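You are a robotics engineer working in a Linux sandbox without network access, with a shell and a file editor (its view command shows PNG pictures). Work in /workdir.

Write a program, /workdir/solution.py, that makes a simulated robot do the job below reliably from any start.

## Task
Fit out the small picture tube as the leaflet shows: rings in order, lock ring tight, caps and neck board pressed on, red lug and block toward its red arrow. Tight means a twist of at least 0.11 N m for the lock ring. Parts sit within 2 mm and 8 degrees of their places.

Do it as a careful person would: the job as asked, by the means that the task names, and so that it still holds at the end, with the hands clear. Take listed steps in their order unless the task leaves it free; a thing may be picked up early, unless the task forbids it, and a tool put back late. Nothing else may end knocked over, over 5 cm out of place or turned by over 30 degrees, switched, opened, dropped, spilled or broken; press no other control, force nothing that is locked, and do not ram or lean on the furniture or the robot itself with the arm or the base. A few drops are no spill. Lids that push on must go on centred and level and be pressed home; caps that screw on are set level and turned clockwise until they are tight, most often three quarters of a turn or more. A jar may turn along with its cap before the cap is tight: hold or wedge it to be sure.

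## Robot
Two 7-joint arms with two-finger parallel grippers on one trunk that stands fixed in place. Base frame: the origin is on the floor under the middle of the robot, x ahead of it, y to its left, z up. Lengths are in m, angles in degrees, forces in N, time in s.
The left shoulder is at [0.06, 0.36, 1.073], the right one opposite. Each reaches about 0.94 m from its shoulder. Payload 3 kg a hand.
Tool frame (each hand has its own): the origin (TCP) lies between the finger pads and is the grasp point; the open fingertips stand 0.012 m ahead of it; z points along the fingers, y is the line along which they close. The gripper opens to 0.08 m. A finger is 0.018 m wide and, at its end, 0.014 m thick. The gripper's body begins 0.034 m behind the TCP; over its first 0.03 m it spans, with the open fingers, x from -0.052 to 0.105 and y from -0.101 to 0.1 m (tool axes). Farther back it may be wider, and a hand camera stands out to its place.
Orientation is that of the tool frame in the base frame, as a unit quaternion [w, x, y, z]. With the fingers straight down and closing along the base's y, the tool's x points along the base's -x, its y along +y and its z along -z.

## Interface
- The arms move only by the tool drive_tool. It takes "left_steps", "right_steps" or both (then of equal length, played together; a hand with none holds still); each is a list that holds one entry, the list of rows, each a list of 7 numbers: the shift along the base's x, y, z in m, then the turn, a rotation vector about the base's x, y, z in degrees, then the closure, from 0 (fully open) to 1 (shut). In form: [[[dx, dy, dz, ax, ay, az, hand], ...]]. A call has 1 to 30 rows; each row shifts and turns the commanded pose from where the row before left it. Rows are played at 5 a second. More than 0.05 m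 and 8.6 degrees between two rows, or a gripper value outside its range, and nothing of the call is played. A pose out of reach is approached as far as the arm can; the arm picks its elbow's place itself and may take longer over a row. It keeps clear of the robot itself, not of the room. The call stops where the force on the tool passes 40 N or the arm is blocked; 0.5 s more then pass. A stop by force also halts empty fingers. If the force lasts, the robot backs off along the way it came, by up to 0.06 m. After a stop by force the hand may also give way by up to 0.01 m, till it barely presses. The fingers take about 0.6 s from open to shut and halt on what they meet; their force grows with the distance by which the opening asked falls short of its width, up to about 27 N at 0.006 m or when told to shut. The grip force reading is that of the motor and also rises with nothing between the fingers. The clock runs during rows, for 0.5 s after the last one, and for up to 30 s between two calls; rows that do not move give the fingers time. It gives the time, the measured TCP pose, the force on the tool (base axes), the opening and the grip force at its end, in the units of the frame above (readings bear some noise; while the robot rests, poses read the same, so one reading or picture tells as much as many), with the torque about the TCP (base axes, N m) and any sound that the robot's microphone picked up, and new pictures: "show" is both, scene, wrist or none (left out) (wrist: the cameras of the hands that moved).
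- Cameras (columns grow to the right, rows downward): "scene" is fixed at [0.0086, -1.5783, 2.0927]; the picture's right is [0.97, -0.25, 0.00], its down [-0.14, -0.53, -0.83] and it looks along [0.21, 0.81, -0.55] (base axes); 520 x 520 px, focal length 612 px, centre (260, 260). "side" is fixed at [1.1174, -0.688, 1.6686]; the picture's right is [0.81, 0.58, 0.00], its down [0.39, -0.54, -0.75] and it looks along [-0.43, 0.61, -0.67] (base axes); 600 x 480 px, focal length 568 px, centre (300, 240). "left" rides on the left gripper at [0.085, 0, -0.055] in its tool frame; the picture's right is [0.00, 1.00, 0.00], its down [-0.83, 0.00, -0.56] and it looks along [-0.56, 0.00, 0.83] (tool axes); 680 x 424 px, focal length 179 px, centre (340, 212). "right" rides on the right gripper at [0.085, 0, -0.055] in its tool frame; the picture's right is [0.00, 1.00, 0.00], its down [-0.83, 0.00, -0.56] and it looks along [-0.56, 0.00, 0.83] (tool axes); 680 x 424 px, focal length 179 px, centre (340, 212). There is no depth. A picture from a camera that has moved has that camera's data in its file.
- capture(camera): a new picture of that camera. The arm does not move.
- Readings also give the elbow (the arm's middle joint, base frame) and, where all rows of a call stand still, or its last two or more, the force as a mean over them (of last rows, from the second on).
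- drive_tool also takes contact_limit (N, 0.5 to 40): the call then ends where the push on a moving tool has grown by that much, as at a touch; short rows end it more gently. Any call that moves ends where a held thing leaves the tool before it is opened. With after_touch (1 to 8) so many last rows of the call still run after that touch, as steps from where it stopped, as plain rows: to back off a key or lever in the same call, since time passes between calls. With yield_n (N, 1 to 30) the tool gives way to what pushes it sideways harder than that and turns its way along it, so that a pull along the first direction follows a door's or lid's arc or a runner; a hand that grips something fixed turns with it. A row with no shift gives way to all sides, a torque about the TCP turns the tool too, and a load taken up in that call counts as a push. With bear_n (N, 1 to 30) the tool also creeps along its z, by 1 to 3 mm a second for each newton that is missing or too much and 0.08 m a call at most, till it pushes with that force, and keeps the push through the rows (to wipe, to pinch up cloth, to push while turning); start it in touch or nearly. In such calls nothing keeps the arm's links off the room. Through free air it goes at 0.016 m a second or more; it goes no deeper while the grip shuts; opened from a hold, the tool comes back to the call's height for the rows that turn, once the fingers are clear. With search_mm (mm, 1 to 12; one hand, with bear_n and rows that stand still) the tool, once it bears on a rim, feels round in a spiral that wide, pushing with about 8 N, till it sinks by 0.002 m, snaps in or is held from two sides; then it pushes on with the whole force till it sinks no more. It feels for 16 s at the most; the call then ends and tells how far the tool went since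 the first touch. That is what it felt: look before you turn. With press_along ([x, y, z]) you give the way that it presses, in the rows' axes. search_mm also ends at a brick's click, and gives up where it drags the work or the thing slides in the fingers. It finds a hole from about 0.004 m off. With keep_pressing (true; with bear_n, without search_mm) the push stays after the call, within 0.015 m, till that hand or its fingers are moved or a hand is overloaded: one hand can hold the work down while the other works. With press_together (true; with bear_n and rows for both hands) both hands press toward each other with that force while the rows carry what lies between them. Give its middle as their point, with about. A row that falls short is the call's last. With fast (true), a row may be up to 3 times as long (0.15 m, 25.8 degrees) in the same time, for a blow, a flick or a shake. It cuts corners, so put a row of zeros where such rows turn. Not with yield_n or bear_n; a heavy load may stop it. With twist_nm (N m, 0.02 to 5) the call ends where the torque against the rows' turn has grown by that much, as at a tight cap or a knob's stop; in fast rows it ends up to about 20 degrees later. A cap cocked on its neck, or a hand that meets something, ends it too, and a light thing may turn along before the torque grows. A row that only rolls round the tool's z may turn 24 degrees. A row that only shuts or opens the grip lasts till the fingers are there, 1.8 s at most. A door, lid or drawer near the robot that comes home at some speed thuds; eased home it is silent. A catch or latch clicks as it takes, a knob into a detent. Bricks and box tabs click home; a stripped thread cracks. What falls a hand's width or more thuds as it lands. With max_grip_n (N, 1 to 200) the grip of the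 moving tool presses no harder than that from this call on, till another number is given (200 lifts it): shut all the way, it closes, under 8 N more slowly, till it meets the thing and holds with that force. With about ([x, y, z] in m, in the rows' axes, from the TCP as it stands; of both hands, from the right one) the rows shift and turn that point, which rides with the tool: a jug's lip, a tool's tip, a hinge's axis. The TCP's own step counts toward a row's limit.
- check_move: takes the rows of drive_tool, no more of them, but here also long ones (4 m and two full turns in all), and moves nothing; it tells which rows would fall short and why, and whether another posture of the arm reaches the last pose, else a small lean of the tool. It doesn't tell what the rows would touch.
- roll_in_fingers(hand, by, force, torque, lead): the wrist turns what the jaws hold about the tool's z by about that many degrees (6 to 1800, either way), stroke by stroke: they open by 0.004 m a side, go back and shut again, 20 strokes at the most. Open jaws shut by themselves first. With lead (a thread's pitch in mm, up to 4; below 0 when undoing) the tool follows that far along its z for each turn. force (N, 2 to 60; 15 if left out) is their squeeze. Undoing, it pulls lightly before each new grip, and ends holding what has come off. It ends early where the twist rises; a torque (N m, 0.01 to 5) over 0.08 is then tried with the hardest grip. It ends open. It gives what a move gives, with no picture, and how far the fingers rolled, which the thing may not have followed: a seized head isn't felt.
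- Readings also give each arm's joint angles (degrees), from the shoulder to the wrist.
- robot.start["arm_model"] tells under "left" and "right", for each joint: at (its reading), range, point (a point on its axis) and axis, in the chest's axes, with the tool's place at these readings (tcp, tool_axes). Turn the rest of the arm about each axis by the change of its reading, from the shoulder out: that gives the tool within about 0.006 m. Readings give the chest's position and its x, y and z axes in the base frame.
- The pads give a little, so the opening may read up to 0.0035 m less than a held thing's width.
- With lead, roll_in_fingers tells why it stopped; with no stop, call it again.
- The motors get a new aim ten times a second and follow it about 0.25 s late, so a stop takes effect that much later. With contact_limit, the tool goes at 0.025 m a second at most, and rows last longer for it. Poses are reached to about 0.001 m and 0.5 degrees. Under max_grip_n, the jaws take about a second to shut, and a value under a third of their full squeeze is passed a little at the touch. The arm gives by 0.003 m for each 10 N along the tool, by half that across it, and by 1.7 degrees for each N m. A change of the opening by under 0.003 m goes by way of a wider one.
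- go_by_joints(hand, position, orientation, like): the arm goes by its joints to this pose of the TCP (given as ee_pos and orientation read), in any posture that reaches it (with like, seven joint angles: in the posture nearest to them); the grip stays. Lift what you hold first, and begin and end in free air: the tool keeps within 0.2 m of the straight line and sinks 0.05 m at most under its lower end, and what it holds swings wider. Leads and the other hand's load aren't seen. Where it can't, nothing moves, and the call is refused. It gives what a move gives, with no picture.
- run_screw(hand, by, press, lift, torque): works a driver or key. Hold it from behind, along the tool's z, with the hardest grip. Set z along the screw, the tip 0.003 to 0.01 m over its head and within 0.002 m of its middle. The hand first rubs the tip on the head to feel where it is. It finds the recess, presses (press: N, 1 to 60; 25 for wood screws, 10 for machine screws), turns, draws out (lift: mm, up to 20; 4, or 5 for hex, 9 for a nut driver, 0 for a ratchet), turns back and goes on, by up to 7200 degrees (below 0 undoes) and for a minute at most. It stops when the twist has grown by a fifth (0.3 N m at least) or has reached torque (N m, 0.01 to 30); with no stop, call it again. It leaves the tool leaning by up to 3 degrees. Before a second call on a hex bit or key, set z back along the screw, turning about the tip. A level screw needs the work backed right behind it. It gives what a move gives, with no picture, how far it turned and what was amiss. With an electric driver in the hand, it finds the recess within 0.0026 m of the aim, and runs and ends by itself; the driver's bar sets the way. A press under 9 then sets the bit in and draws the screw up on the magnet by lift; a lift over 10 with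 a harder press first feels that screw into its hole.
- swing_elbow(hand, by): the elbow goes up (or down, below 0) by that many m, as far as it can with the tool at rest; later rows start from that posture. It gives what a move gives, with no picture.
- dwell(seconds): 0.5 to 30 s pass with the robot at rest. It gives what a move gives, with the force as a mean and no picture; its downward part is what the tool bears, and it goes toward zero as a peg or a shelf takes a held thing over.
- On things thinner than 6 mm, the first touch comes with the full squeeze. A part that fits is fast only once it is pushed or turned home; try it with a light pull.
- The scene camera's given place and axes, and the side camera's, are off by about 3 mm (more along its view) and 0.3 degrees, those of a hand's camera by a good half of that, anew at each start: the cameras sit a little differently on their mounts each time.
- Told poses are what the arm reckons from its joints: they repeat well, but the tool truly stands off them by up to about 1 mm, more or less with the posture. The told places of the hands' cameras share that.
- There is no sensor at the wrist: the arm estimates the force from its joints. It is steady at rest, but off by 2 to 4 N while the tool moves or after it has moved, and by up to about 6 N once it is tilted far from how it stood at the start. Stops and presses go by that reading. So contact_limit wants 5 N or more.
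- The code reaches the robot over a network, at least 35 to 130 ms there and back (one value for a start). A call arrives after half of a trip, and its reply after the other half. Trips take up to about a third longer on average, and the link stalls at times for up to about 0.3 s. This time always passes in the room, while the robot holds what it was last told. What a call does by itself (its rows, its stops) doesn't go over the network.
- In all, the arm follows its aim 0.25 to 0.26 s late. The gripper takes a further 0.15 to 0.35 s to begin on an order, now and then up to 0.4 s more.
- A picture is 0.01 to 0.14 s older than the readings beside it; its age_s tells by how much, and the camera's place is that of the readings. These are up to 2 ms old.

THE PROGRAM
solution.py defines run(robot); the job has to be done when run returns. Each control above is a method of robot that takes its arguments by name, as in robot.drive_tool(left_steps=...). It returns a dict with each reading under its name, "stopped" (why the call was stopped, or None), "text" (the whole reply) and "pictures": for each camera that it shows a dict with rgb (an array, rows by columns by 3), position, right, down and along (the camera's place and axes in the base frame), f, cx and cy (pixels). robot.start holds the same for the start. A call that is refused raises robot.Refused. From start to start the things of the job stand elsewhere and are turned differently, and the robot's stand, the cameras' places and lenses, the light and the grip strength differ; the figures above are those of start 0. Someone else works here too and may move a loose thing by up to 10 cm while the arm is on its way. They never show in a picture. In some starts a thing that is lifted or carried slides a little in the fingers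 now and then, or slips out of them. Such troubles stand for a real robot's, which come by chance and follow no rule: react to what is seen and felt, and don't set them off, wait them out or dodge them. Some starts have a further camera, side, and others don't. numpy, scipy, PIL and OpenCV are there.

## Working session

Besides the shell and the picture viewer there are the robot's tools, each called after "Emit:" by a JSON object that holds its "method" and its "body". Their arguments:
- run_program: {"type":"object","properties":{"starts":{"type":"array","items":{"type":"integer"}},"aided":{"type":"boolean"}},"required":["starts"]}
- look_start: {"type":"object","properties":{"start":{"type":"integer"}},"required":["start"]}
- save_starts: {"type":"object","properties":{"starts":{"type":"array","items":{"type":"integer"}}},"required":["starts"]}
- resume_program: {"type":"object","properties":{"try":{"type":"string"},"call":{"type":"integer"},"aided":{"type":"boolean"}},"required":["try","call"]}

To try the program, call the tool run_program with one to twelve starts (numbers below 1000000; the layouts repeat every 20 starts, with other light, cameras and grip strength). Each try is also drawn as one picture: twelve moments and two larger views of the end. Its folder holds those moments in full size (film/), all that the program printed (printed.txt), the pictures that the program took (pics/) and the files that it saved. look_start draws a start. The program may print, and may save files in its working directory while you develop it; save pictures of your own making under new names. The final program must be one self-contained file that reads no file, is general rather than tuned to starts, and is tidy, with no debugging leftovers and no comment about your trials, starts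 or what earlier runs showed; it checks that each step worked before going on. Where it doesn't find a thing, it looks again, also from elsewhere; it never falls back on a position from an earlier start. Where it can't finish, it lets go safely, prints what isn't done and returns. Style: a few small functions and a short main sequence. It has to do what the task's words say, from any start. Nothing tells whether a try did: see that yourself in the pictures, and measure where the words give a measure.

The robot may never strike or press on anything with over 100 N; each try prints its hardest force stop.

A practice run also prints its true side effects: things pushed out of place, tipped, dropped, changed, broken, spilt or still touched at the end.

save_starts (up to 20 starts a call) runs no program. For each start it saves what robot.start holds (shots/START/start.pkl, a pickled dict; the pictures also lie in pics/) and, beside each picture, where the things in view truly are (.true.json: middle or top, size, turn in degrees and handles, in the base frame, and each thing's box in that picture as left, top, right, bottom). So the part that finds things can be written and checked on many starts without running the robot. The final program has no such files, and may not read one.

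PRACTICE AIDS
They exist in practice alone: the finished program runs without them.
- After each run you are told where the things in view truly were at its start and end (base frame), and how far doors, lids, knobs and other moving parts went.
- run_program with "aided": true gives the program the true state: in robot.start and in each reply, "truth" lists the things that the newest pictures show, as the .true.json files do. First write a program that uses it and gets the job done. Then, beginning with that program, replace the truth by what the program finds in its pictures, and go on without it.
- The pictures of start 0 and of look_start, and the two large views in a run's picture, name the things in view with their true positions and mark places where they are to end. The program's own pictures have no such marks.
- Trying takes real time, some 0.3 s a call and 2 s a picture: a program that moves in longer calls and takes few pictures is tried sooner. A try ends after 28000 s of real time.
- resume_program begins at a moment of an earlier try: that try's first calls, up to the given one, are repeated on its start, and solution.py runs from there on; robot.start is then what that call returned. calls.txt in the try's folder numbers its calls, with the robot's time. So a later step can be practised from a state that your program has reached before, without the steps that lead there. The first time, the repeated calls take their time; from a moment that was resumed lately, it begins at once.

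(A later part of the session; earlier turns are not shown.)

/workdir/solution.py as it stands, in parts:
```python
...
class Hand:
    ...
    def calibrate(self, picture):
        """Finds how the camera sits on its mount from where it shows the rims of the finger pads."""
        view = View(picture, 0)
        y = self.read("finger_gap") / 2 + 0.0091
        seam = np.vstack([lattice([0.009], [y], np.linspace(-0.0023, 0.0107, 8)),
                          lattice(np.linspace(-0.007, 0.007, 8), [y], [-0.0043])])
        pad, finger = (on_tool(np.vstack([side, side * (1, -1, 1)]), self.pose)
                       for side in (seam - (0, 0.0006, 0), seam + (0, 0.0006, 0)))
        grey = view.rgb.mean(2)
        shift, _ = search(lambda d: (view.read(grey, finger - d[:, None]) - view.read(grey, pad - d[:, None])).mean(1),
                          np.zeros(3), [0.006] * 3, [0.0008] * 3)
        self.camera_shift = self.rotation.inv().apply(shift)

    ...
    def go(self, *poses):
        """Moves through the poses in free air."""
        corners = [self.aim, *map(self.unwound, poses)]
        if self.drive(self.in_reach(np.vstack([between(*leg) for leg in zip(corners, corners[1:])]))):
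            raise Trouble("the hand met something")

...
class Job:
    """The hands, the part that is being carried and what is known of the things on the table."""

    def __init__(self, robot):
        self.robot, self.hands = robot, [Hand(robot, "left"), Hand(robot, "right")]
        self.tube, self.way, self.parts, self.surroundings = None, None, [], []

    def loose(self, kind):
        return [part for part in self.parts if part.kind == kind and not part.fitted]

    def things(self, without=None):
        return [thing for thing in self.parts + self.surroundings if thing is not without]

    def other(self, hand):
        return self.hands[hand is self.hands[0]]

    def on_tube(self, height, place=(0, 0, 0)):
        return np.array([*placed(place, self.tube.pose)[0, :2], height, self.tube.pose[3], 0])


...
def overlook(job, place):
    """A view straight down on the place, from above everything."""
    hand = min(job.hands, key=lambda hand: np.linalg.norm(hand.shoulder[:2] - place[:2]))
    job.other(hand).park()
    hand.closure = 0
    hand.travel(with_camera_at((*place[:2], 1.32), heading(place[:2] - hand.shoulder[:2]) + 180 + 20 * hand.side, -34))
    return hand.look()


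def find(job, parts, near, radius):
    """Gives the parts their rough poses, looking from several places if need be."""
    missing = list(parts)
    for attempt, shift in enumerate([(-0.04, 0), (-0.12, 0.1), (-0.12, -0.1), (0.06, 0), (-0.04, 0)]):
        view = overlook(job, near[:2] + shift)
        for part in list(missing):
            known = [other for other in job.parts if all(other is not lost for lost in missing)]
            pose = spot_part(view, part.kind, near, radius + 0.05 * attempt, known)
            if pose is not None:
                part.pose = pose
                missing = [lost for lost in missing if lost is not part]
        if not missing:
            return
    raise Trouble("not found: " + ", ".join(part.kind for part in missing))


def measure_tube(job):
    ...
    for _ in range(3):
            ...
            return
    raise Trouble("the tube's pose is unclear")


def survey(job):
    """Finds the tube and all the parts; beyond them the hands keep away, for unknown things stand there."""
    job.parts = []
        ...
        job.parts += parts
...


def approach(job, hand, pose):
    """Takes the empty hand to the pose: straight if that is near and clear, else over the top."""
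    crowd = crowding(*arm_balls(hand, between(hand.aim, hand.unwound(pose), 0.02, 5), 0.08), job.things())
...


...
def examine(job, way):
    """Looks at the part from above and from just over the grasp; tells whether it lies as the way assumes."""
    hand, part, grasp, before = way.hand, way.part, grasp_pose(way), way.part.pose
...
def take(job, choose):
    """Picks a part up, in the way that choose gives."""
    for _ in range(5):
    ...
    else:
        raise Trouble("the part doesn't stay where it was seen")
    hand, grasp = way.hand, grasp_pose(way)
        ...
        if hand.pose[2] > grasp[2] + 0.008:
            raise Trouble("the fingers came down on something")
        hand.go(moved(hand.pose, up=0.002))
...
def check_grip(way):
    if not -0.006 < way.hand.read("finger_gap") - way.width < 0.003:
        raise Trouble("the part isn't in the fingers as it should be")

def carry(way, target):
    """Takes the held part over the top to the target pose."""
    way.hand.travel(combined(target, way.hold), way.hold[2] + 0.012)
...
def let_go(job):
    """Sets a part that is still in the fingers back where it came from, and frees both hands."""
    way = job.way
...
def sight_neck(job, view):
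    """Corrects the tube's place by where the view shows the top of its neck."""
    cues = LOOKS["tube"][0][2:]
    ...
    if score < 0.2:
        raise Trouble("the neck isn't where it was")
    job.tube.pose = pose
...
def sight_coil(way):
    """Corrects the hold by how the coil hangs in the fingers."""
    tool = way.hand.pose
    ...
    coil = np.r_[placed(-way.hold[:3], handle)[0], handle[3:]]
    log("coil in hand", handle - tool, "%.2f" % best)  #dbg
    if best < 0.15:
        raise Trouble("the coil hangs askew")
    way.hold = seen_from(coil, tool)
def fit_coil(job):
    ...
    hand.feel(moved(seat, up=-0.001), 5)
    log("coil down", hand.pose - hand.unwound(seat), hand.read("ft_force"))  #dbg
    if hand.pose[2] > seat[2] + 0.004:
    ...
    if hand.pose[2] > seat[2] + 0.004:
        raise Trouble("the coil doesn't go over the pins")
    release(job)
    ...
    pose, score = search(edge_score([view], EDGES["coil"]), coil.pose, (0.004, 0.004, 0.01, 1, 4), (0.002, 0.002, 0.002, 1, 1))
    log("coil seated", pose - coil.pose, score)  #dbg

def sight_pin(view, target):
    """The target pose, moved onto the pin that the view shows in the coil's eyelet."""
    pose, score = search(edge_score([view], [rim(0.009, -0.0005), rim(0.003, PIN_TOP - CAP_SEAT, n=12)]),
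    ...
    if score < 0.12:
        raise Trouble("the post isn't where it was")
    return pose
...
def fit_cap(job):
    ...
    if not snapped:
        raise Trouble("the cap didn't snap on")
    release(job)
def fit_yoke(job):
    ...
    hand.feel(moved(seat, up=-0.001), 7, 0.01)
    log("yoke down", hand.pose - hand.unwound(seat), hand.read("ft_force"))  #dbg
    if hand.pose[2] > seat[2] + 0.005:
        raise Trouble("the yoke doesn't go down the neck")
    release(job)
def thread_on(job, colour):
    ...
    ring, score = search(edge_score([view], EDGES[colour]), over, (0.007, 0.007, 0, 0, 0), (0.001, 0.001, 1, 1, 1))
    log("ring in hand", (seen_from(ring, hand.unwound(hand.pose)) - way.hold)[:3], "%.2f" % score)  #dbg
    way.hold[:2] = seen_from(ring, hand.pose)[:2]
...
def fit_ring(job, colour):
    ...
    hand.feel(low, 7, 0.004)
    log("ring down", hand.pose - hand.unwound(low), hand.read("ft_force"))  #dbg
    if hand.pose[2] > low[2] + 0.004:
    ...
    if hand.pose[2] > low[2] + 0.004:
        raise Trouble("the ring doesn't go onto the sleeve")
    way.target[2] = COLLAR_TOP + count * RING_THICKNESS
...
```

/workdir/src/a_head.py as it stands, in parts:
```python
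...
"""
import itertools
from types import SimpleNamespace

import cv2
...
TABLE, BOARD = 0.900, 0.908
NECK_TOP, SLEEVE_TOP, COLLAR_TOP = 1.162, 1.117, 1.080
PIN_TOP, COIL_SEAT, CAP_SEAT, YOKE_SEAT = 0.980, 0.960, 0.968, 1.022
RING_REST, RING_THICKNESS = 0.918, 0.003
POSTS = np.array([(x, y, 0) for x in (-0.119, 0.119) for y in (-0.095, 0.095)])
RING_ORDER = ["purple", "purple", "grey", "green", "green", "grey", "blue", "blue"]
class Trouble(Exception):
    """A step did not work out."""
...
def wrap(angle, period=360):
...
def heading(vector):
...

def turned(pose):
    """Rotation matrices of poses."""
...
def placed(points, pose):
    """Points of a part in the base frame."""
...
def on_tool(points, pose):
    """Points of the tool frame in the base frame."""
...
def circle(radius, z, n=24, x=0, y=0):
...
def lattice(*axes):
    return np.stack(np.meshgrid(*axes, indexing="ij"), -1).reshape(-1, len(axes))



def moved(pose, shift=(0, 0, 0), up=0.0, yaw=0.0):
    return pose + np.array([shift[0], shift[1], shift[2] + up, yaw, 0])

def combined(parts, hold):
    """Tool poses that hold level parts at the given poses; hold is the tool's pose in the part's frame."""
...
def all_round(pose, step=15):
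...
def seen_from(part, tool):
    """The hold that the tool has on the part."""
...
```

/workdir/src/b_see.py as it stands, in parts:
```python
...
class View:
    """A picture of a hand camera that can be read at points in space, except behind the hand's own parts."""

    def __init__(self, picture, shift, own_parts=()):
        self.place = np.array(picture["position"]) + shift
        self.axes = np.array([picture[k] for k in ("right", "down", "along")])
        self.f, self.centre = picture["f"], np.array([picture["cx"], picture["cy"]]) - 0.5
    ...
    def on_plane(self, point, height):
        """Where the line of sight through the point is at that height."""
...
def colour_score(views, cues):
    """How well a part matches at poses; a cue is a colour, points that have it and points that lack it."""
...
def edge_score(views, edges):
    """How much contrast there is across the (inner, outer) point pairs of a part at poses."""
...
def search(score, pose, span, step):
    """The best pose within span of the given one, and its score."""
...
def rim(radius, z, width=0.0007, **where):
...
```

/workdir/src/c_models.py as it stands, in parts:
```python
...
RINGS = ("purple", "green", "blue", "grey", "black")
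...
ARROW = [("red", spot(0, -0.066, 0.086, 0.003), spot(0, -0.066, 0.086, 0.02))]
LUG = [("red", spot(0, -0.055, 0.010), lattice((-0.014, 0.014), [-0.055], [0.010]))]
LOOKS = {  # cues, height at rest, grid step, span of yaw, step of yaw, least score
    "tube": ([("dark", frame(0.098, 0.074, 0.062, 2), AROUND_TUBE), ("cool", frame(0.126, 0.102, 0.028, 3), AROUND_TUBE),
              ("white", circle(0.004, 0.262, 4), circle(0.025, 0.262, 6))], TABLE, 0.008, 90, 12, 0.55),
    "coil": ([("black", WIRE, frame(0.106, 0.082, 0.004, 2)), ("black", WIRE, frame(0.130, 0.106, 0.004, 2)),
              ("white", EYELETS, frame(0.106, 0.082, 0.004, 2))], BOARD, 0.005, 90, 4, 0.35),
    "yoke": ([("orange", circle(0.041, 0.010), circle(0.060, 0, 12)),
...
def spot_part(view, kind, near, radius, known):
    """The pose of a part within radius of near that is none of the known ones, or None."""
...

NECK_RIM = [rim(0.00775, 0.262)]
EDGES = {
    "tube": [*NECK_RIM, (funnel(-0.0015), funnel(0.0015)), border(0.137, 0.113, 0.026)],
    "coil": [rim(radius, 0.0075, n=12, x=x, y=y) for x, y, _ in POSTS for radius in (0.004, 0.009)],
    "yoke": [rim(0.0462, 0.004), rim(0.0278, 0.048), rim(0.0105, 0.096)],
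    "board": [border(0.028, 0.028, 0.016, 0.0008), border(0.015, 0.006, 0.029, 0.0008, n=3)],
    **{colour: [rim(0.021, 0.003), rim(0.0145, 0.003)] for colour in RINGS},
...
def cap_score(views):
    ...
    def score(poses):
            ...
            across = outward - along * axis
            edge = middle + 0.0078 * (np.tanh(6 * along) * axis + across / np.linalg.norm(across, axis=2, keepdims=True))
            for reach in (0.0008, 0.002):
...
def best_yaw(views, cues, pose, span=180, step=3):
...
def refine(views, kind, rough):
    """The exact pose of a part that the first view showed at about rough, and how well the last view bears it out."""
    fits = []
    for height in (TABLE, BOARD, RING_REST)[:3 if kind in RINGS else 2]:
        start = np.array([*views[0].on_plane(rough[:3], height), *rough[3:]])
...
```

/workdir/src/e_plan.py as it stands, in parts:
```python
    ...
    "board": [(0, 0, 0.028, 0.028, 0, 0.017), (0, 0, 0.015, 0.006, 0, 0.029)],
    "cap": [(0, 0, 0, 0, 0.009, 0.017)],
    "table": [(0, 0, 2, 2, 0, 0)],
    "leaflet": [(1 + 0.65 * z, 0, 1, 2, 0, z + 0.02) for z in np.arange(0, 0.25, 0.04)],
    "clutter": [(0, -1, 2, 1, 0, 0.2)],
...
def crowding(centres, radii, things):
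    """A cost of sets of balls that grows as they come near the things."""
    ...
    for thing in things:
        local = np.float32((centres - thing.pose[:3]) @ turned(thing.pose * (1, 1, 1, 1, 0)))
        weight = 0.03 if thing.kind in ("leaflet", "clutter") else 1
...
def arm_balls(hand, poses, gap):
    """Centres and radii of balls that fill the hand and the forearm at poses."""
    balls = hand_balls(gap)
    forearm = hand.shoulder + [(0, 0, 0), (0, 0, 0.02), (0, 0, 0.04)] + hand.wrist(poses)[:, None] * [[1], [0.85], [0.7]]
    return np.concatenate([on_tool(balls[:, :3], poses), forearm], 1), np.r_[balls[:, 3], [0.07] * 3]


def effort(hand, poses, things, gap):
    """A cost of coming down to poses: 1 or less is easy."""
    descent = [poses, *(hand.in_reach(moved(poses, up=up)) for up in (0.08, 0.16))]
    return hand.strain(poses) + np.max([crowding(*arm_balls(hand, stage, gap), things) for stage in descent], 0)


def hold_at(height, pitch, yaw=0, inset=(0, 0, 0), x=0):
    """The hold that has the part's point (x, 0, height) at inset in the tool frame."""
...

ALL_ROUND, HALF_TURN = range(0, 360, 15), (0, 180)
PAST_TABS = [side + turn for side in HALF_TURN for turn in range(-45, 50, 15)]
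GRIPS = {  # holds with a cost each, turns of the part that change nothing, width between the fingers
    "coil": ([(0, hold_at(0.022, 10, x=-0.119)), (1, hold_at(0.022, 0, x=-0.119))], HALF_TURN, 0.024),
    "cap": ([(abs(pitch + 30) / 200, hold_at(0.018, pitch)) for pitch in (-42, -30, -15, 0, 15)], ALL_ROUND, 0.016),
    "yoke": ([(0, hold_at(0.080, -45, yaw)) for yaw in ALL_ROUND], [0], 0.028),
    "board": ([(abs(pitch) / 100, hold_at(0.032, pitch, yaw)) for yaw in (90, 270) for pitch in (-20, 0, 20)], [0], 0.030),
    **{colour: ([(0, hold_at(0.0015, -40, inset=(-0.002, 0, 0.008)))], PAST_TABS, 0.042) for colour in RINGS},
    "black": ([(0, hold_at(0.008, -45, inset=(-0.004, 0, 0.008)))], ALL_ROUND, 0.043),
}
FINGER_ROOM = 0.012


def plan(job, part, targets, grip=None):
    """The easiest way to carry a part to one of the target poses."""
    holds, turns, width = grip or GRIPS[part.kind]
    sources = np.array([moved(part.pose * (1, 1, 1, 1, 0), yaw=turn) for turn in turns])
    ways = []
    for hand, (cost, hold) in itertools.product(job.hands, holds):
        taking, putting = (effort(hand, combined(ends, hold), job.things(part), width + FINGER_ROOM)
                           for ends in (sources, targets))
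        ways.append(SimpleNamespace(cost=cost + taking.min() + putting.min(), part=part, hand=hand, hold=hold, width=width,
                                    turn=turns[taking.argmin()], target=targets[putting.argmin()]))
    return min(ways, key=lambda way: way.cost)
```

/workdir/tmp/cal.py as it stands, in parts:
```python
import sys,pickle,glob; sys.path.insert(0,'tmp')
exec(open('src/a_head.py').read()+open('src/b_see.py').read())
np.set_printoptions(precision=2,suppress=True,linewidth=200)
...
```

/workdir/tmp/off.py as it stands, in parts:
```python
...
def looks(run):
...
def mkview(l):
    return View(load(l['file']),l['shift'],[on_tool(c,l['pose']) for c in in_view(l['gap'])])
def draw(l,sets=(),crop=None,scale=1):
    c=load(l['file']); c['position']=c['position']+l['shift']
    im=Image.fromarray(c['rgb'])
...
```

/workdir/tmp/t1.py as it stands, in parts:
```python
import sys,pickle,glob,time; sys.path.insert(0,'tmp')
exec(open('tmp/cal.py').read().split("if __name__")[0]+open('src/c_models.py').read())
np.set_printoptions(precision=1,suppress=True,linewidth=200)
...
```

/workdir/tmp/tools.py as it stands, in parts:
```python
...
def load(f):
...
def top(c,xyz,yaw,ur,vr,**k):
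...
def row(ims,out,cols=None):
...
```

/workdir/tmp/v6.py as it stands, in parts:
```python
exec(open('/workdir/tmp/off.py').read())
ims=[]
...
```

```bash
cd /workdir; cp -r src tmp/src_v1; python3 - <<'E'
import re
def sub(path, old, new, n=1):
    s=open(path).read()
    assert s.count(old)>=1, (path, old)
    open(path,'w').write(s.replace(old,new) if n==0 else s.replace(old,new,n))
sub('src/a_head.py','import itertools\n','import itertools\nfrom functools import partial\n')
sub('src/a_head.py','RING_REST, RING_THICKNESS = 0.918, 0.003\n','RING_REST, PEG_TOP, RING_THICKNESS = 0.918, 0.922, 0.003\nLOCK_REST, LOCK_GRIP, LUG_TOP, LUG_RADIUS = 1.110, 1.1135, 1.033, 0.055\n')
sub('src/a_head.py','''def turned(pose):''','''def unit(vectors):
    return vectors / np.linalg.norm(vectors, axis=-1, keepdims=True)


def turned(pose):''')
sub('src/a_head.py','.reshape(-1, len(axes))\n\n\n\n','.reshape(-1, len(axes))\n\n\n')
sub('src/a_head.py','''def combined(parts, hold):''','''def level(pose):
    return pose * (1, 1, 1, 1, 0)


def combined(parts, hold):''')
sub('src/b_see.py','''    def __init__(self, picture, shift, own_parts=()):
        self.place = np.array(picture["position"]) + shift
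''','''    def __init__(self, picture, place, own_parts=()):
        self.place = place
''')
sub('src/c_models.py','NECK_RIM = [rim(0.00775, 0.262)]','NECK_RIM = [rim(0.00775, 0.261)]')
sub('src/c_models.py','''across / np.linalg.norm(across, axis=2, keepdims=True))''','''unit(across))''')
sub('src/c_models.py','''    for height in (TABLE, BOARD, RING_REST)[:3 if kind in RINGS else 2]:''','''    for height in {TABLE, BOARD, RING_REST if kind in RINGS else rough[2]}:''')
E
cat > src/d_hand.py <<'E'


# ---------------------------------------------------------------- the hands

DOWN = Rotation.from_euler("y", 180, degrees=True)
CAMERA, CAMERA_DOWN = (0.085, 0, -0.055), (-0.83, 0, -0.56)
HAND_BODY = np.vstack([  # balls: x, y, z, radius
    lattice((-0.012, 0.012), np.linspace(-0.09, 0.09, 9), (-0.045, -0.075), [0.011]),
    lattice([-0.042], (-0.008, 0.008), (-0.053, -0.08), [0.011]),
    lattice((0.075, 0.105), (-0.015, 0.015), (-0.053, -0.075), [0.012]),
    lattice([0], [0], np.linspace(-0.26, -0.11, 6), [0.05]),
    lattice([-0.045], (-0.045, 0.045), [-0.135], [0.03])])


def hand_balls(gap):
    """Balls that fill the hand, in the tool frame, with the fingers gap apart."""
    profile = ((0.003, 0.009), (0.011, 0.009), (0.003, -0.006), (0.015, -0.008), (0.024, -0.028))
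    fingers = [(x, side * (gap / 2 + y), z, 0.003) for x in (-0.006, 0.006) for side in (-1, 1) for y, z in profile]
    return np.vstack([fingers, HAND_BODY])


def in_view(gap):
    """Corners of the two fingers and of the palm, which hide a part of the hand's pictures."""
    y = gap / 2
    finger = np.vstack([lattice((-0.009, 0.009), (y, y + 0.016), (-0.005, 0.012)),
                        lattice((-0.008, 0.012), (y + 0.006, y + 0.031), [-0.035])])
    return [finger, finger * (1, -1, 1), lattice((-0.02, 0.02), (-0.11, 0.11), (-0.0346, -0.06))]


def between(start, end, stride=0.04, turn=7.5):
    """Poses from just after start to end, no further apart than one row may go."""
    change = end - start
    count = int(max(np.linalg.norm(change[:3]) / stride, np.linalg.norm(change[3:]) / turn)) + 1
    return np.linspace(start, end, count + 1)[1:]


def rotation_at(pose):
    return Rotation.from_matrix(turned(pose)) * DOWN


class Hand:
    """One arm with its gripper and its camera."""

    def __init__(self, robot, name):
        self.robot, self.name, self.side = robot, name, 1 if name == "left" else -1
        self.shoulder = robot.start["chest position"] + np.array([0.06, 0.36 * self.side, 0])
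        self.reply, self.closure = robot.start, 0.0
        self.aim, self.aim_rotation = self.pose, self.rotation
        self.camera = self.calibrate(robot.start["pictures"][name])

    def read(self, what):
        return np.array(self.reply[f"{self.name}_{what}"])

    @property
    def rotation(self):
        return Rotation.from_quat(np.roll(self.read("orientation"), -1))

    @property
    def pose(self):
        yaw, dip, _ = (self.rotation * DOWN).as_euler("ZYX", degrees=True)
        return self.unwound(np.array([*self.read("ee_pos"), yaw, -dip]))

    def at(self, points):
        return self.read("ee_pos") + self.rotation.apply(points)

    def calibrate(self, picture):
        """Where the camera sits on the tool, going by where it shows the rims of the finger pads."""
        view = View(picture, self.at(CAMERA))
        y = self.read("finger_gap") / 2 + 0.0091
        seam = np.vstack([lattice([0.009], [y], np.linspace(-0.0023, 0.0107, 8)),
                          lattice(np.linspace(-0.007, 0.007, 8), [y], [-0.0043])])
        pad, finger = (self.at(np.vstack([side, side * (1, -1, 1)])) for side in (seam - (0, 0.0006, 0), seam + (0, 0.0006, 0)))
        grey = view.rgb.mean(2)
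        shift, _ = search(lambda d: (view.read(grey, finger - d[:, None]) - view.read(grey, pad - d[:, None])).mean(1),
                          np.zeros(3), [0.007] * 3, [0.0008] * 3)
        return CAMERA + self.rotation.inv().apply(shift)

    def call(self, control, **arguments):
        try:
            self.reply = getattr(self.robot, control)(**arguments)
        except self.robot.Refused as refusal:
            raise Trouble(f"the robot refused: {refusal}")
        debug_reply(self, control, arguments)  #dbg

    def look(self):
        self.call("capture", camera=self.name)
        return View(self.reply["pictures"][self.name], self.at(self.camera), map(self.at, in_view(self.read("finger_gap"))))

    def force(self):
        self.call("dwell", seconds=0.6)
        return self.read("ft_force")

    def forearm(self, poses, slope=0.6):
        """Points in the wrist and the forearm at poses. The forearm slopes down from the elbow and bulges to the right."""
        along = -turned(poses)[..., 2]
        flange = poses[..., :3] - 0.207 * along
        forward = unit(unit(flange - self.shoulder) - (0, 0, slope))
        right = unit(np.cross(along, forward))
        wrist = flange - 0.088 * np.cross(right, along)
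        return np.stack([wrist, wrist + 0.075 * right, wrist + 0.06 * right - 0.1 * forward, wrist - 0.2 * forward], -2)

    def stretch(self, poses):
        return np.linalg.norm(self.forearm(poses, 0)[..., 0, :] - self.shoulder, axis=-1)

    def roll(self, poses):
        """How far the last joint is from the middle of its range at poses."""
        return wrap(poses[..., 3] - heading(poses[..., :3] - self.shoulder) + 47 * self.side)

    def unwound(self, pose):
        yaw = heading(pose[:3] - self.shoulder) - 47 * self.side + self.roll(pose)
        return np.array([*pose[:3], yaw, pose[4]])

    def strain(self, poses):
        """A cost of poses that passes 1 at the ends of the arm's range."""
        stretch = self.stretch(poses)
        excess = [(stretch - 0.65) / 0.05, (0.38 - stretch) / 0.08, (abs(self.roll(poses)) - 115) / 30]
        return (np.maximum(excess, 0) ** 4).sum(0) + 0.1 * stretch

    def in_reach(self, poses):
        """The poses, drawn toward the shoulder as far as need be."""
        inward = (self.shoulder - poses[:, :3]) @ np.eye(3, 5) * (1, 1, 0, 0, 0)
        for _ in range(5):
            poses = poses + 1.3 * inward * np.maximum(self.stretch(poses) - 0.705, 0)[:, None]
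        return poses

    def drive(self, poses, **options):
        """Plays the poses as rows, and tells whether the hand was stopped."""
        for first in range(0, len(poses), 30):
            chunk = np.array([self.aim, *poses[first:first + 30]])
            rotations = Rotation.concatenate([self.aim_rotation, rotation_at(chunk[1:])])
            turns = (rotations[1:] * rotations[:-1].inv()).as_rotvec(degrees=True)
            rows = np.c_[np.diff(chunk[:, :3], axis=0), turns, np.full(len(turns), self.closure)]
            self.call("drive_tool", **{self.name + "_steps": [rows.tolist()]}, **options)
            stopped, text = self.reply["stopped"], self.reply["text"]
            self.aim, self.aim_rotation = self.unwound(chunk[-1]), rotations[-1]
            short = "out of reach" in text and np.any(abs(self.pose - self.aim) > (0.003, 0.003, 0.003, 3, 3))
            if stopped or short or "bear_n" in options:
                self.aim, self.aim_rotation = self.pose, self.rotation
            for happened, what in ((stopped and "left the tool" in stopped, "it slipped out of the fingers"),
                                   ("leant on" in text, "the arm touched something"), (short, "a pose was out of reach")):
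                if happened:
                    raise Trouble(what)
            if stopped:
                return True
        return False

    def go(self, *poses):
        """Moves through the poses in free air."""
        corners = [self.aim, *map(self.unwound, poses)]
        if self.drive(self.in_reach(np.vstack([between(*leg) for leg in zip(corners, corners[1:])]))):
            raise Trouble("the hand met something")

    def settle(self, pose):
        """Moves to the pose and takes out what is left of the error."""
        self.go(pose)
        goal = self.aim
        for _ in range(2):
            error = (goal - self.pose)[:3]
            if np.linalg.norm(error) > 0.0005:
                self.aim = moved(goal, -0.8 * error)
                self.drive([goal])

    def feel(self, pose, limit=6, stride=0.005):
        """Moves slowly to the pose, and tells whether it touched something first."""
        return self.drive(between(self.aim, self.unwound(pose), stride, 3), contact_limit=limit)

    def untwist(self):
        """Brings the shoulder's joints back toward their middles if they have wound up against each other."""
        joints = self.read("joint angles")
        if abs(joints[[0, 2]]).max() > 95:
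            pose = self.in_reach(moved(self.aim, up=0.05)[None])[0]
            self.go(pose)
            self.call("go_by_joints", hand=self.name, position=pose[:3].tolist(), like=[0, 0, 0, *joints[3:].tolist()],
                      orientation=np.roll(rotation_at(pose).as_quat(), 1).tolist())
            self.aim, self.aim_rotation = self.pose, self.rotation

    def travel(self, pose, hanging=0.0):
        """Moves up, across above the tube's neck, and down; a load hangs that far below the tool."""
        def high(end):
            balls = hand_balls(0)
            drop = end[2] - (on_tool(balls[:, :3], end)[:, 2] - balls[:, 3]).min()
            return np.array([*end[:2], max(end[2], NECK_TOP + 0.025 + max(drop, hanging)), *end[3:]])
        self.go(high(self.aim))
        self.untwist()
        self.go(high(pose))
        self.untwist()
        self.go(pose)

    def grip(self, gap, force=200):
        """Sets the fingers gap apart; 0 shuts them."""
        self.closure = 1 - gap / 0.08
        self.drive([self.aim] * 2, max_grip_n=force)

    def press(self, force):
        """Feels for the hole under the held part, pushes the part down it, and tells whether it snapped in."""
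        self.drive([self.aim] * 10, bear_n=force, search_mm=4, press_along=[0, 0, -1])
        return "snap" in self.reply["text"]

    def lower(self, height, slack=0.004):
        """Lowers the tool to the height, feeling for the way wherever the held part catches; tells whether it got there."""
        for _ in range(3):
            if self.pose[2] > height + slack:
                self.feel(np.r_[self.aim[:2], height, self.aim[3:]], 7)
            if self.pose[2] > height + slack:
                self.press(8)
        return self.pose[2] <= height + slack

    def park(self):
        place = self.shoulder + (0.3, 0.15 * self.side, 0.18)
        if np.linalg.norm(self.aim[:3] - place) > 0.06:
            yaw = heading(place - self.shoulder) - 47 * self.side + np.clip(self.roll(self.aim), -100, 100)
            self.travel(np.array([*place, yaw, 0]))
E
python3 - <<'E'
def sub(path, old, new, n=1):
    s=open(path).read()
    assert s.count(old)>=1, (path, old)
    open(path,'w').write(s.replace(old,new,n))
p='/workdir/src/e_plan.py'
sub(p,'''    "cap": [(0, 0, 0, 0, 0.009, 0.017)],
''','''    "cap": [(0, 0, 0, 0, 0.009, 0.017)],
    "peg": [(0, 0, 0, 0, 0.014, 0.004)],
''')
sub(p,'turned(thing.pose * (1, 1, 1, 1, 0))','turned(level(thing.pose))')
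sub(p,'''    forearm = hand.shoulder + [(0, 0, 0), (0, 0, 0.02), (0, 0, 0.04)] + hand.wrist(poses)[:, None] * [[1], [0.85], [0.7]]
    return np.concatenate([on_tool(balls[:, :3], poses), forearm], 1), np.r_[balls[:, 3], [0.07] * 3]
''','''    return np.concatenate([on_tool(balls[:, :3], poses), hand.forearm(poses)], 1), np.r_[balls[:, 3], [0.075] * 4]
''')
sub(p,'''def effort(hand, poses, things, gap):
    """A cost of coming down to poses: 1 or less is easy."""
    descent = [poses, *(hand.in_reach(moved(poses, up=up)) for up in (0.08, 0.16))]
    return hand.strain(poses) + np.max([crowding(*arm_balls(hand, stage, gap), things) for stage in descent], 0)
''','''def effort(job, hand, poses, gap, without=None):
    """A cost of coming down to poses: 1 or less is easy. After trouble, chance is added, so that other ways get tried."""
    descent = [poses, *(hand.in_reach(moved(poses, up=up)) for up in (0.08, 0.16))]
    crowd = np.max([crowding(*arm_balls(hand, stage, gap), job.things(without)) for stage in descent], 0)
    return hand.strain(poses) + crowd + 0.5 * job.troubles * job.chance.random(len(poses))
''')
s=open(p).read()
s=s[:s.index('ALL_ROUND, HALF_TURN')]+'''ALL_ROUND, HALF_TURN = range(0, 360, 15), (0, 180)
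PAST_TABS = [side + turn for side in HALF_TURN for turn in range(-45, 50, 15)]
TIPS = (-0.002, 0, 0.008)
GRIPS = {  # holds with a cost each, turns of the part that change nothing, width between the fingers
    "coil": ([(0, hold_at(0.022, 10, x=-0.119)), (1, hold_at(0.022, 0, x=-0.119))], HALF_TURN, 0.024),
    "cap": ([(abs(pitch + 30) / 200, hold_at(0.018, pitch)) for pitch in (-42, -30, -15, 0, 15)], ALL_ROUND, 0.016),
    "lying cap": ([(0, hold_at(0.009, -45, 180, TIPS)), (0.5, hold_at(0.009, 20, 0, TIPS))], [0], 0.016),
    "yoke": ([(0, hold_at(0.080, -45, yaw)) for yaw in ALL_ROUND], [0], 0.028),
    "board": ([(abs(pitch) / 100, hold_at(0.032, pitch, yaw)) for yaw in (90, 270) for pitch in (-20, 0, 20)], [0], 0.030),
    **{colour: ([(0, hold_at(0.0015, -40, inset=TIPS))], PAST_TABS, 0.042) for colour in RINGS},
    "black": ([(0, hold_at(0.008, -45, inset=(-0.004, 0, 0.008)))], ALL_ROUND, 0.043),
}
FINGER_ROOM = 0.012


def plan(job, part, targets, grip=None):
    """The easiest way to carry a part to one of the target poses."""
    holds, turns, width = GRIPS[grip or part.kind]
    sources = np.array([moved(level(part.pose), yaw=turn) for turn in turns])
    ways = []
    for hand, (cost, hold) in itertools.product(job.hands, holds):
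        taking, putting = (effort(job, hand, combined(ends, hold), width + FINGER_ROOM, part) for ends in (sources, targets))
        ways.append(SimpleNamespace(cost=cost + taking.min() + putting.min(), part=part, hand=hand, hold=hold, width=width,
                                    turn=turns[taking.argmin()], target=targets[putting.argmin()]))
    return min(ways, key=lambda way: way.cost)


def plan_tightening(job):
    """A stroke of one hand round the neck, and a stop: a pose of the other hand in the way of the yoke's lug."""
    rings = all_round(job.on_tube(LOCK_GRIP), 10)
    swings = np.repeat(np.arange(0, 310, 10), 3)
    stops = np.array([combined(moved(job.on_tube(LUG_TOP), yaw=job.lug + 62 - swing),
                               hold_at(0, pitch, inset=(-0.009, 0, 0.012), x=-0.047))
                      for swing, pitch in zip(swings, itertools.cycle((40, 50, 60)))])
    ways = []
    for hand, pitch in itertools.product(job.hands, (-45, 45)):
        hold, helper = hold_at(0, pitch, inset=(0.004 * np.sign(pitch), 0, 0.008)), job.other(hand)
        poses = combined(rings, hold)
        (centres, radii), (others, sizes) = arm_balls(hand, poses, 0.055), arm_balls(helper, stops, 0)
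        apart = np.array([(np.linalg.norm(balls[:, None] - others[:, None], axis=-1) - radii[:, None] - sizes).min((1, 2))
                          for balls in centres])
        cost = (effort(job, hand, poses, 0.055)[:, None] + effort(job, helper, stops, 0) + swings / 400
                + np.maximum(3 - apart / 0.015, 0) ** 3)
        for first, steps in itertools.product(range(len(rings)), range(3, 11)):
            total = cost[np.arange(first - steps, first + 1)].max(0) + 10 / steps
            ways.append(SimpleNamespace(cost=total.min(), hand=hand, hold=hold, target=rings[first], sweep=10 * steps,
                                        stop=stops[total.argmin()], swing=swings[total.argmin()]))
    return min(ways, key=lambda way: way.cost)
'''
open(p,'w').write(s)
E
cat > src/f_job.py <<'E'


# ---------------------------------------------------------------- finding and carrying parts

class Job:
    """The hands, the part that is being carried and what is known of the things on the table."""

    def __init__(self, robot):
        self.hands = [Hand(robot, "left"), Hand(robot, "right")]
        self.tube, self.way, self.parts, self.surroundings = None, None, [], []
        self.lug, self.troubles, self.chance = 0, 0, np.random.default_rng(0)

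    def loose(self, kind):
        return [part for part in self.parts if part.kind == kind and not part.fitted]

    def things(self, without=None):
        return [thing for thing in self.parts + self.surroundings if thing is not without]

    def other(self, hand):
        return self.hands[hand is self.hands[0]]

    def on_tube(self, height, place=(0, 0, 0)):
        return np.array([*placed(place, self.tube.pose)[0, :2], height, self.tube.pose[3], 0])

    def move_tube(self, pose):
        for part in self.parts:
            if part.fitted:
                part.pose = combined(pose, seen_from(self.tube.pose, part.pose))
        self.tube.pose = pose


def thing(kind, pose=(0, 0, 0, 0, 0)):
    return SimpleNamespace(kind=kind, pose=np.array(pose, float), fitted=False)


def with_camera_at(place, yaw, pitch):
    pose = np.array([0, 0, 0, yaw, pitch], float)
    return moved(pose, place - on_tool(CAMERA, pose)[0])


def overlook(job, place, hand=None):
    """A view straight down on the place, from above everything."""
    hand = hand or min(job.hands, key=lambda hand: np.linalg.norm(hand.shoulder[:2] - place[:2]))
    job.other(hand).park()
    hand.closure = 0
    hand.travel(with_camera_at((*place[:2], 1.32), heading(place[:2] - hand.shoulder[:2]) + 180 + 20 * hand.side, -34))
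    return hand.look()


def find(job, parts, near, radius):
    """Gives the parts their rough poses; what isn't near the expected place is looked for all over the table."""
    lookouts = [(near[:2] + shift, near, radius) for shift in ((-0.04, 0), (-0.12, 0.1), (-0.12, -0.1))]
    lookouts += [(place, place + (0.1, 0), 0.25) for place in lattice((0.5, 0.68), (0.15, -0.15, 0.45))]
    missing = list(parts)
    for place, middle, reach in lookouts:
        view = overlook(job, place)
        for part in list(missing):
            pose = spot_part(view, part.kind, middle, reach, [p for p in job.parts if all(p is not m for m in missing)])
            if pose is not None:
                part.pose = pose
                missing = [other for other in missing if other is not part]
        if not missing:
            return
    raise Trouble("not found: " + ", ".join(part.kind for part in missing))


def measure_tube(job):
    """Takes the tube's exact pose from right above its neck, and gives that view."""
    probe = thing("tube", job.tube.pose)
    for _ in range(3):
        view, rough = overlook(job, probe.pose), probe.pose
        pose, _ = search(colour_score([view], LOOKS["tube"][0]), rough, (0.024, 0.024, 0, 12, 0), (0.004, 0.004, 1, 4, 1))
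        probe.pose, score = search(edge_score([view], EDGES["tube"]), pose, (0.006, 0.006, 0, 6, 0), (0.001, 0.001, 1, 1, 1))
        debug_fit("tube", "tube", probe.pose, score)  #dbg
        if score < 0.2:
            probe.pose = spot_part(view, "tube", rough, 0.15, [])
            if probe.pose is None:
                break
            probe.pose[3] = rough[3] + wrap(probe.pose[3] - rough[3], 180)
        elif np.linalg.norm((probe.pose - rough)[:2]) < 0.012:
            job.move_tube(probe.pose)
            return view
    raise Trouble("the tube's pose is unclear")


def find_tube(job):
    """The red arrow tells the tube's two sides apart."""
    job.tube = thing("tube")
    job.parts = [job.tube]
    find(job, [job.tube], np.array([0.68, 0.15]), 0.3)
    view = measure_tube(job)
    job.tube.pose, score = max((best_yaw([view], ARROW, moved(job.tube.pose, yaw=turn), 0) for turn in HALF_TURN),
                               key=lambda fit: fit[1])
    log("arrow", score)  #dbg
    if score < 0.1:
        raise Trouble("the red arrow isn't to be seen")


def survey(job):
    """Finds the tube and all the parts; beyond them the hands keep away, for unknown things stand there."""
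    find_tube(job)
    for kinds, side in ((RING_ORDER + ["black"] + ["cap"] * 4, -0.28), (["yoke", "coil", "board"], 0.3)):
        job.parts += map(thing, kinds)
        find(job, job.parts[-len(kinds):], job.tube.pose[:2] + (0, side), 0.3)
    rings = np.array([part.pose for part in job.parts if part.kind in RINGS])
    right = min(rings[:, 1].min() - 0.19, *(cap.pose[1] - 0.035 for cap in job.loose("cap")))
    job.surroundings = [thing("table", (0, 0, TABLE - 0.005, 0, 0)), thing("clutter", (0, right, TABLE, 0, 0)),
                        thing("leaflet", (rings[:, 0].max() + 0.1, 0, TABLE, 0, 0)), *(thing("peg", ring) for ring in rings)]


def approach(job, hand, pose):
    """Takes the empty hand to the pose: straight if that is near and clear, else over the top."""
    change = hand.unwound(pose) - hand.aim
    crowd = crowding(*arm_balls(hand, between(hand.aim, hand.aim + change, 0.02, 5), 0.08), job.things())
    near = np.linalg.norm(change[:2]) < 0.2 and abs(change[3]) < 100
    (hand.go if near and crowd.max() < max(crowd[0], crowd[-1]) + 0.1 else hand.travel)(pose)


def look_from(job, way, places):
    """A view of the way's part from the easiest of the places."""
    hand, grasp = way.hand, grasp_pose(way)
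    job.other(hand).park()
    hand.closure = 0
    poses = np.array([with_camera_at(place, grasp[3] + turn, pitch) for place in places
                      for turn in range(-180, 180, 30) for pitch in (-18, -36)])
    sight, down = way.part.pose[:3] - on_tool(CAMERA, poses)[:, 0], on_tool(CAMERA_DOWN, poses)[:, 0] - poses[:, :3]
    hidden = (unit(sight) * down).sum(1) > 0.3
    cost = effort(job, hand, poses, 0.08) + 20 * hidden + abs(hand.roll(poses) - hand.roll(grasp)) / 200
    approach(job, hand, poses[cost.argmin()])
    return hand.look()


def grasp_pose(way):
    return combined(moved(level(way.part.pose), yaw=way.turn), way.hold)


def face_mouth(job, way):
    """Turns a lying cap's yaw toward its mouth, the darker of its two ends."""
    cap, ends = way.part, []
    for turn in HALF_TURN:
        pose = moved(level(cap.pose), yaw=turn)
        view = look_from(job, way, placed(lattice([0.1], (-0.03, 0.03), [0.17]), pose))
        end, side = (view.read(view.rgb, placed(lattice([x], (-0.002, 0, 0.002), [z]), pose)[None])[..., 0].mean()
                     for x, z in ((0.0085, 0.010), (0, 0.016)))
        ends.append(end / side)
    log("mouth", ends)  #dbg
    cap.pose[3] += 180 * (ends[1] < ends[0])


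def examine(job, way):
    """Looks at the part from above and from just over the grasp; tells whether it lies as the way assumes."""
    hand, part, before = way.hand, way.part, way.part.pose
    height = part.pose[2] + {"coil": 0.3, "yoke": 0.25}.get(part.kind, 0.19)
    views = [look_from(job, way, circle(0.05, height, 6, *part.pose[:2]))]
    rough = spot_part(views[0], part.kind, part.pose, 0.025, [other for other in job.parts if other is not part])
    if rough is not None:
        approach(job, hand, moved(grasp_pose(way), up=0.04))
        views.append(hand.look())
        yaw = rough[3] if part.kind in ("coil", "board") else before[3]
        part.pose, score = refine(views, part.kind, np.array([*views[0].on_plane(rough[:3], before[2]), yaw, 0]))
    if rough is None or score < (0.35 if part.kind == "cap" else 0.2):
        find(job, [part], part.pose, 0.13)
        return False
    period = {"yoke": 360, "board": 360, "cap": 180 if part.pose[4] else 1}.get(part.kind, 180)
    part.pose[3] = before[3] + wrap(part.pose[3] - before[3], period)
    as_assumed = np.all(abs(part.pose - before) < (0.015, 0.015, 0.009, 15, 1))
    if part.pose[4] and not as_assumed:
        face_mouth(job, way)
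    return as_assumed


def take(job, choose):
    """Picks a part up, in the way that choose gives."""
    for _ in range(6):
        way = choose()
        log("way", way.part.kind, way.hand.name, "%.1f" % way.cost, grasp_pose(way), combined(way.target, way.hold))  #dbg
        if examine(job, way):
            break
    else:
        raise Trouble("the part doesn't stay where it was seen")
    hand, grasp = way.hand, grasp_pose(way)
    hand.closure = 1 - (way.width + FINGER_ROOM) / 0.08
    hand.settle(moved(grasp, up=0.028))
    if hand.feel(grasp):
        if hand.pose[2] > grasp[2] + 0.008:
            raise Trouble("the fingers came down on something")
        hand.go(moved(hand.pose, up=0.002))
    hand.grip(0)
    job.way = way
    log("took", hand.pose - hand.unwound(grasp), hand.read("finger_gap"))  #dbg
    check_grip(way)
    hand.drive(between(hand.aim, moved(hand.aim, up=0.025), 0.01))
    return way


def check_grip(way):
    if not -0.006 < way.hand.read("finger_gap") - way.width < 0.003:
        raise Trouble("the part isn't in the fingers as it should be")


def carry(way, target):
    """Takes the held part over the top to the target pose."""
    way.hand.travel(combined(target, way.hold), way.hold[2] + 0.012)
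    check_grip(way)


def release(job, fitted=True):
    """Opens the fingers round the carried part, which stays at its target, and lifts them off it."""
    way, job.way = job.way, None
    way.hand.grip(way.width + FINGER_ROOM)
    way.part.pose, way.part.fitted = way.target, fitted
    way.hand.go(moved(way.hand.aim, up=0.025))


def set_down(job, pose):
    """Sets the carried part down loose, with the tool at the pose."""
    way = job.way
    if np.linalg.norm((way.hand.aim - pose)[:2]) > 0.04:
        way.hand.travel(moved(pose, up=0.025), way.hold[2] + 0.012)
    way.hand.settle(moved(pose, up=0.025))
    way.hand.feel(pose)
    release(job, fitted=False)


def let_go(job):
    """Sets a part that is still in the fingers back where it came from, and frees both hands."""
    way = job.way
    if way and way.hand.read("finger_gap") > 0.005:
        way.target = way.part.pose
        set_down(job, grasp_pose(way))
    job.way = None
    for hand in job.hands:
        hand.grip(min(hand.read("finger_gap") + FINGER_ROOM, 0.08))
        hand.park()
E
cat > src/g_steps.py <<'E'


# ---------------------------------------------------------------- the steps

def sight_neck(job, view):
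    """Corrects the tube's place by where the view shows the top of its neck."""
    cues = [("white", circle(0.005, 0.262, 8), circle(0.0105, 0.255, 12))]
    pose, _ = search(colour_score([view], cues), job.tube.pose, (0.01, 0.01, 0, 0, 0), (0.002, 0.002, 1, 1, 1))
    pose, score = search(edge_score([view], NECK_RIM), pose, (0.003, 0.003, 0, 0, 0), (0.001, 0.001, 1, 1, 1))
    debug_fit("neck %s" % (pose - job.tube.pose)[:2], "tube", pose, score)  #dbg
    if score < 0.2:
        raise Trouble("the neck isn't where it was")
    job.move_tube(pose)


def look_past(way, target, distance):
    """A view with the held part that far short of the target, so that the camera sees past it."""
    away = turned(level(combined(target, way.hold)))[:, 0]
    pose = moved(target, distance * away)
    if np.linalg.norm((combined(pose, way.hold) - way.hand.aim)[:2]) > distance + 0.015:
        carry(way, pose)
    way.hand.go(np.r_[way.hand.aim[:2], combined(pose, way.hold)[2:]], combined(pose, way.hold))
    return way.hand.look()


def snap_on(way, rise, force):
    """Lowers the held part from that far over its target, presses it home, and tells whether it snapped."""
    hand, seat = way.hand, combined(way.target, way.hold)
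    hand.settle(moved(seat, up=rise))
    hand.feel(seat, 5)
    log("down", hand.pose - hand.unwound(seat), hand.read("ft_force"))  #dbg
    snapped = "snap" in hand.reply["text"] or hand.press(force)
    log("pressed", snapped, hand.pose - hand.unwound(seat), hand.read("ft_force"))  #dbg
    return snapped


def sight_coil(way):
    """Corrects the hold by how the coil hangs in the fingers."""
    edges = [(inner - way.hold[:3], outer - way.hold[:3]) for inner, outer in EDGES["coil"]]
    score, tool = edge_score([way.hand.look()], edges), way.hand.pose
    handle, best = search(score, level(tool), (0.004, 0.004, 0.004, 1, 10), (0.001, 0.001, 0.001, 1, 0.5))
    log("coil in hand", handle - tool, "%.2f" % best)  #dbg
    if best < 0.15:
        raise Trouble("the coil hangs askew")
    way.hold = seen_from(np.r_[placed(-way.hold[:3], handle)[0], handle[3:]], tool)


def fit_coil(job):
    way = take(job, lambda: plan(job, job.loose("coil")[0], all_round(job.on_tube(COIL_SEAT), 180)))
    carry(way, moved(way.target, up=0.05))
    sight_coil(way)
    seat = combined(way.target, way.hold)
    way.hand.settle(moved(seat, up=0.026))
    if not way.hand.lower(seat[2] - 0.001, 0.005):
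        raise Trouble("the coil doesn't go over the pins")
    log("coil down", way.hand.pose - way.hand.unwound(seat), way.hand.read("ft_force"))  #dbg
    release(job)
    score = edge_score([measure_tube(job)], EDGES["coil"])
    pose, best = search(score, way.part.pose, (0.004, 0.004, 0.01, 1, 4), (0.002, 0.002, 0.002, 1, 1))
    log("coil seated", pose - way.part.pose, best)  #dbg


def sight_pin(view, target):
    """The target pose, moved onto the pin that the view shows in the coil's eyelet."""
    pose, score = search(edge_score([view], [rim(0.009, -0.0005), rim(0.003, PIN_TOP - CAP_SEAT, n=12)]),
                         target, (0.005, 0.005, 0, 0, 0), (0.001, 0.001, 1, 1, 1))
    log("pin", (pose - target)[:2], "%.2f" % score)  #dbg
    if score < 0.12:
        raise Trouble("the post isn't where it was")
    return pose


def next_cap(job):
    """The next move of a cap: one that lies is stood up, and one that no hand can take to a post goes onto a peg."""
    caps = job.loose("cap")
    for cap in caps:
        if cap.pose[4]:
            return plan(job, cap, level(cap.pose)[None], "lying cap")
    posts = [job.on_tube(CAP_SEAT, post) for post in POSTS]
    posts = [post for post in posts if all(np.linalg.norm((post - part.pose)[:3]) > 0.03 for part in job.parts)]
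    ways = [[plan(job, cap, all_round(post)) for post in posts] for cap in caps]
    pairings = [[row[k] for row, k in zip(ways, order)] for order in itertools.permutations(range(len(posts)))]
    way = min(min(pairings, key=lambda pairs: sum(way.cost for way in pairs)), key=lambda way: way.cost)
    if way.cost > 6 and way.part.pose[2] < PEG_TOP:
        pegs = [thing.pose for thing in job.surroundings if thing.kind == "peg"]
        middle = min(pegs, key=lambda peg: max(np.linalg.norm(peg[:3] - hand.shoulder) for hand in job.hands))
        return plan(job, way.part, all_round(np.r_[middle[:2], PEG_TOP, 0, 0]))
    return way


def stand_up(job, way):
    """Tips the held cap most of the way upright, a little back from where it lay; it settles on its mouth."""
    way.target = moved(way.target, -0.018 * turned(way.target)[:, 0])
    poses = combined(all_round(way.target), hold_at(0.0125, 20 if way.hold[4] < 0 else -45, inset=TIPS))
    pose = poses[effort(job, way.hand, poses, way.width + FINGER_ROOM, way.part).argmin()]
    way.hand.travel(moved(pose, up=0.025))
    set_down(job, pose)


def fit_cap(job):
    for _ in range(8):
        way = take(job, lambda: next_cap(job))
        if way.part.pose[4]:
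            stand_up(job, way)
        elif way.target[2] == PEG_TOP:
            set_down(job, combined(way.target, way.hold))
        else:
            for _ in range(2):
                way.target = sight_pin(look_past(way, moved(way.target, up=0.035), 0.02), way.target)
                if snap_on(way, 0.018, 24):
                    return release(job)
            break
    raise Trouble("the cap didn't snap on")


def fit_yoke(job):
    way = take(job, lambda: plan(job, job.loose("yoke")[0], job.on_tube(YOKE_SEAT)[None]))
    sight_neck(job, look_past(way, job.on_tube(NECK_TOP + 0.012), 0.065))
    way.target = job.on_tube(YOKE_SEAT)
    way.hand.settle(combined(job.on_tube(NECK_TOP + 0.012), way.hold))
    if not way.hand.lower(YOKE_SEAT + way.hold[2] - 0.001, 0.005):
        raise Trouble("the yoke doesn't go down the neck")
    log("yoke down", way.hand.pose - way.hand.unwound(combined(way.target, way.hold)), way.hand.read("ft_force"))  #dbg
    release(job)


def thread_on(job, colour, height):
    """Picks a ring up and lowers it round the neck and the yoke's sleeve to the height."""
    way = take(job, lambda: min((plan(job, ring, all_round(job.on_tube(height))) for ring in job.loose(colour)),
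                                key=lambda way: way.cost))
    hand, over = way.hand, np.r_[way.target[:2], NECK_TOP + 0.012, way.target[3:]]
    view = look_past(way, over, 0)
    ring, score = search(edge_score([view], EDGES[colour]), moved(over, (hand.pose - hand.aim)[:3]),
                         (0.002, 0.002, 0, 0, 0), (0.001, 0.001, 1, 1, 1))
    log("ring in hand", (seen_from(ring, hand.pose) - way.hold)[:3], "%.2f" % score)  #dbg
    way.hold = np.r_[seen_from(ring, hand.pose)[:2], way.hold[2:]]
    sight_neck(job, view)
    way.target[:2] = job.tube.pose[:2]
    hand.settle(combined(np.r_[way.target[:2], over[2:]], way.hold))
    if not hand.lower(height + way.hold[2]):
        raise Trouble("the ring doesn't go onto the sleeve")
    log("ring down", hand.pose - hand.unwound(combined(way.target, way.hold)), hand.read("ft_force"))  #dbg
    return way


def fit_ring(job, colour):
    """Puts a ring on and feels with the fingertips that it lies on the stack."""
    seat = COLLAR_TOP + RING_THICKNESS * sum(part.fitted and part.kind in RINGS for part in job.parts)
    way = thread_on(job, colour, max(1.103, seat + 0.009))
    hand, way.target[2] = way.hand, seat
    release(job)
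    touch = np.r_[hand.aim[:2], seat + RING_THICKNESS + 0.015, hand.aim[3:]]
    hand.grip(0.034)
    hand.feel(moved(touch, up=-0.002), 6, 0.003)
    log("tamped", hand.pose[2] - touch[2], hand.read("ft_force"))  #dbg
    if hand.pose[2] > touch[2] + 0.005:
        log("NOT ON STACK")  #dbg


def fit_lock_ring(job):
    thread_on(job, "black", LOCK_REST)
    release(job)


def sight_lug(job):
    """Finds how far the yoke's lug is turned; it is looked at from its own side, where the arrow lies apart from it."""
    for turn in (0, -70, 70, -140, 140):
        guess = moved(job.on_tube(YOKE_SEAT), yaw=job.lug + turn)
        pose, score = best_yaw([overlook(job, placed((0, -0.11, 0), guess)[0])], LUG, guess, 39)
        debug_fit("lug", "yoke", pose, score)  #dbg
        if score > 0.2:
            job.lug = wrap(pose[3] - job.tube.pose[3])
            return
    raise Trouble("the lug isn't to be seen")


def reach_lock_ring(job, way):
    """Brings the open hand down round the lock ring."""
    way.target[:2] = job.tube.pose[:2]
    pose = combined(way.target, way.hold)
    way.hand.closure = 1 - 0.055 / 0.08
    way.hand.travel(moved(pose, up=0.06))
    way.hand.settle(moved(pose, up=0.02))
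    if way.hand.feel(pose, 8) and way.hand.pose[2] > pose[2] + 0.003:
        raise Trouble("the fingers don't get round the lock ring")


def orbit(way, turn):
    """Turns the hand about the neck."""
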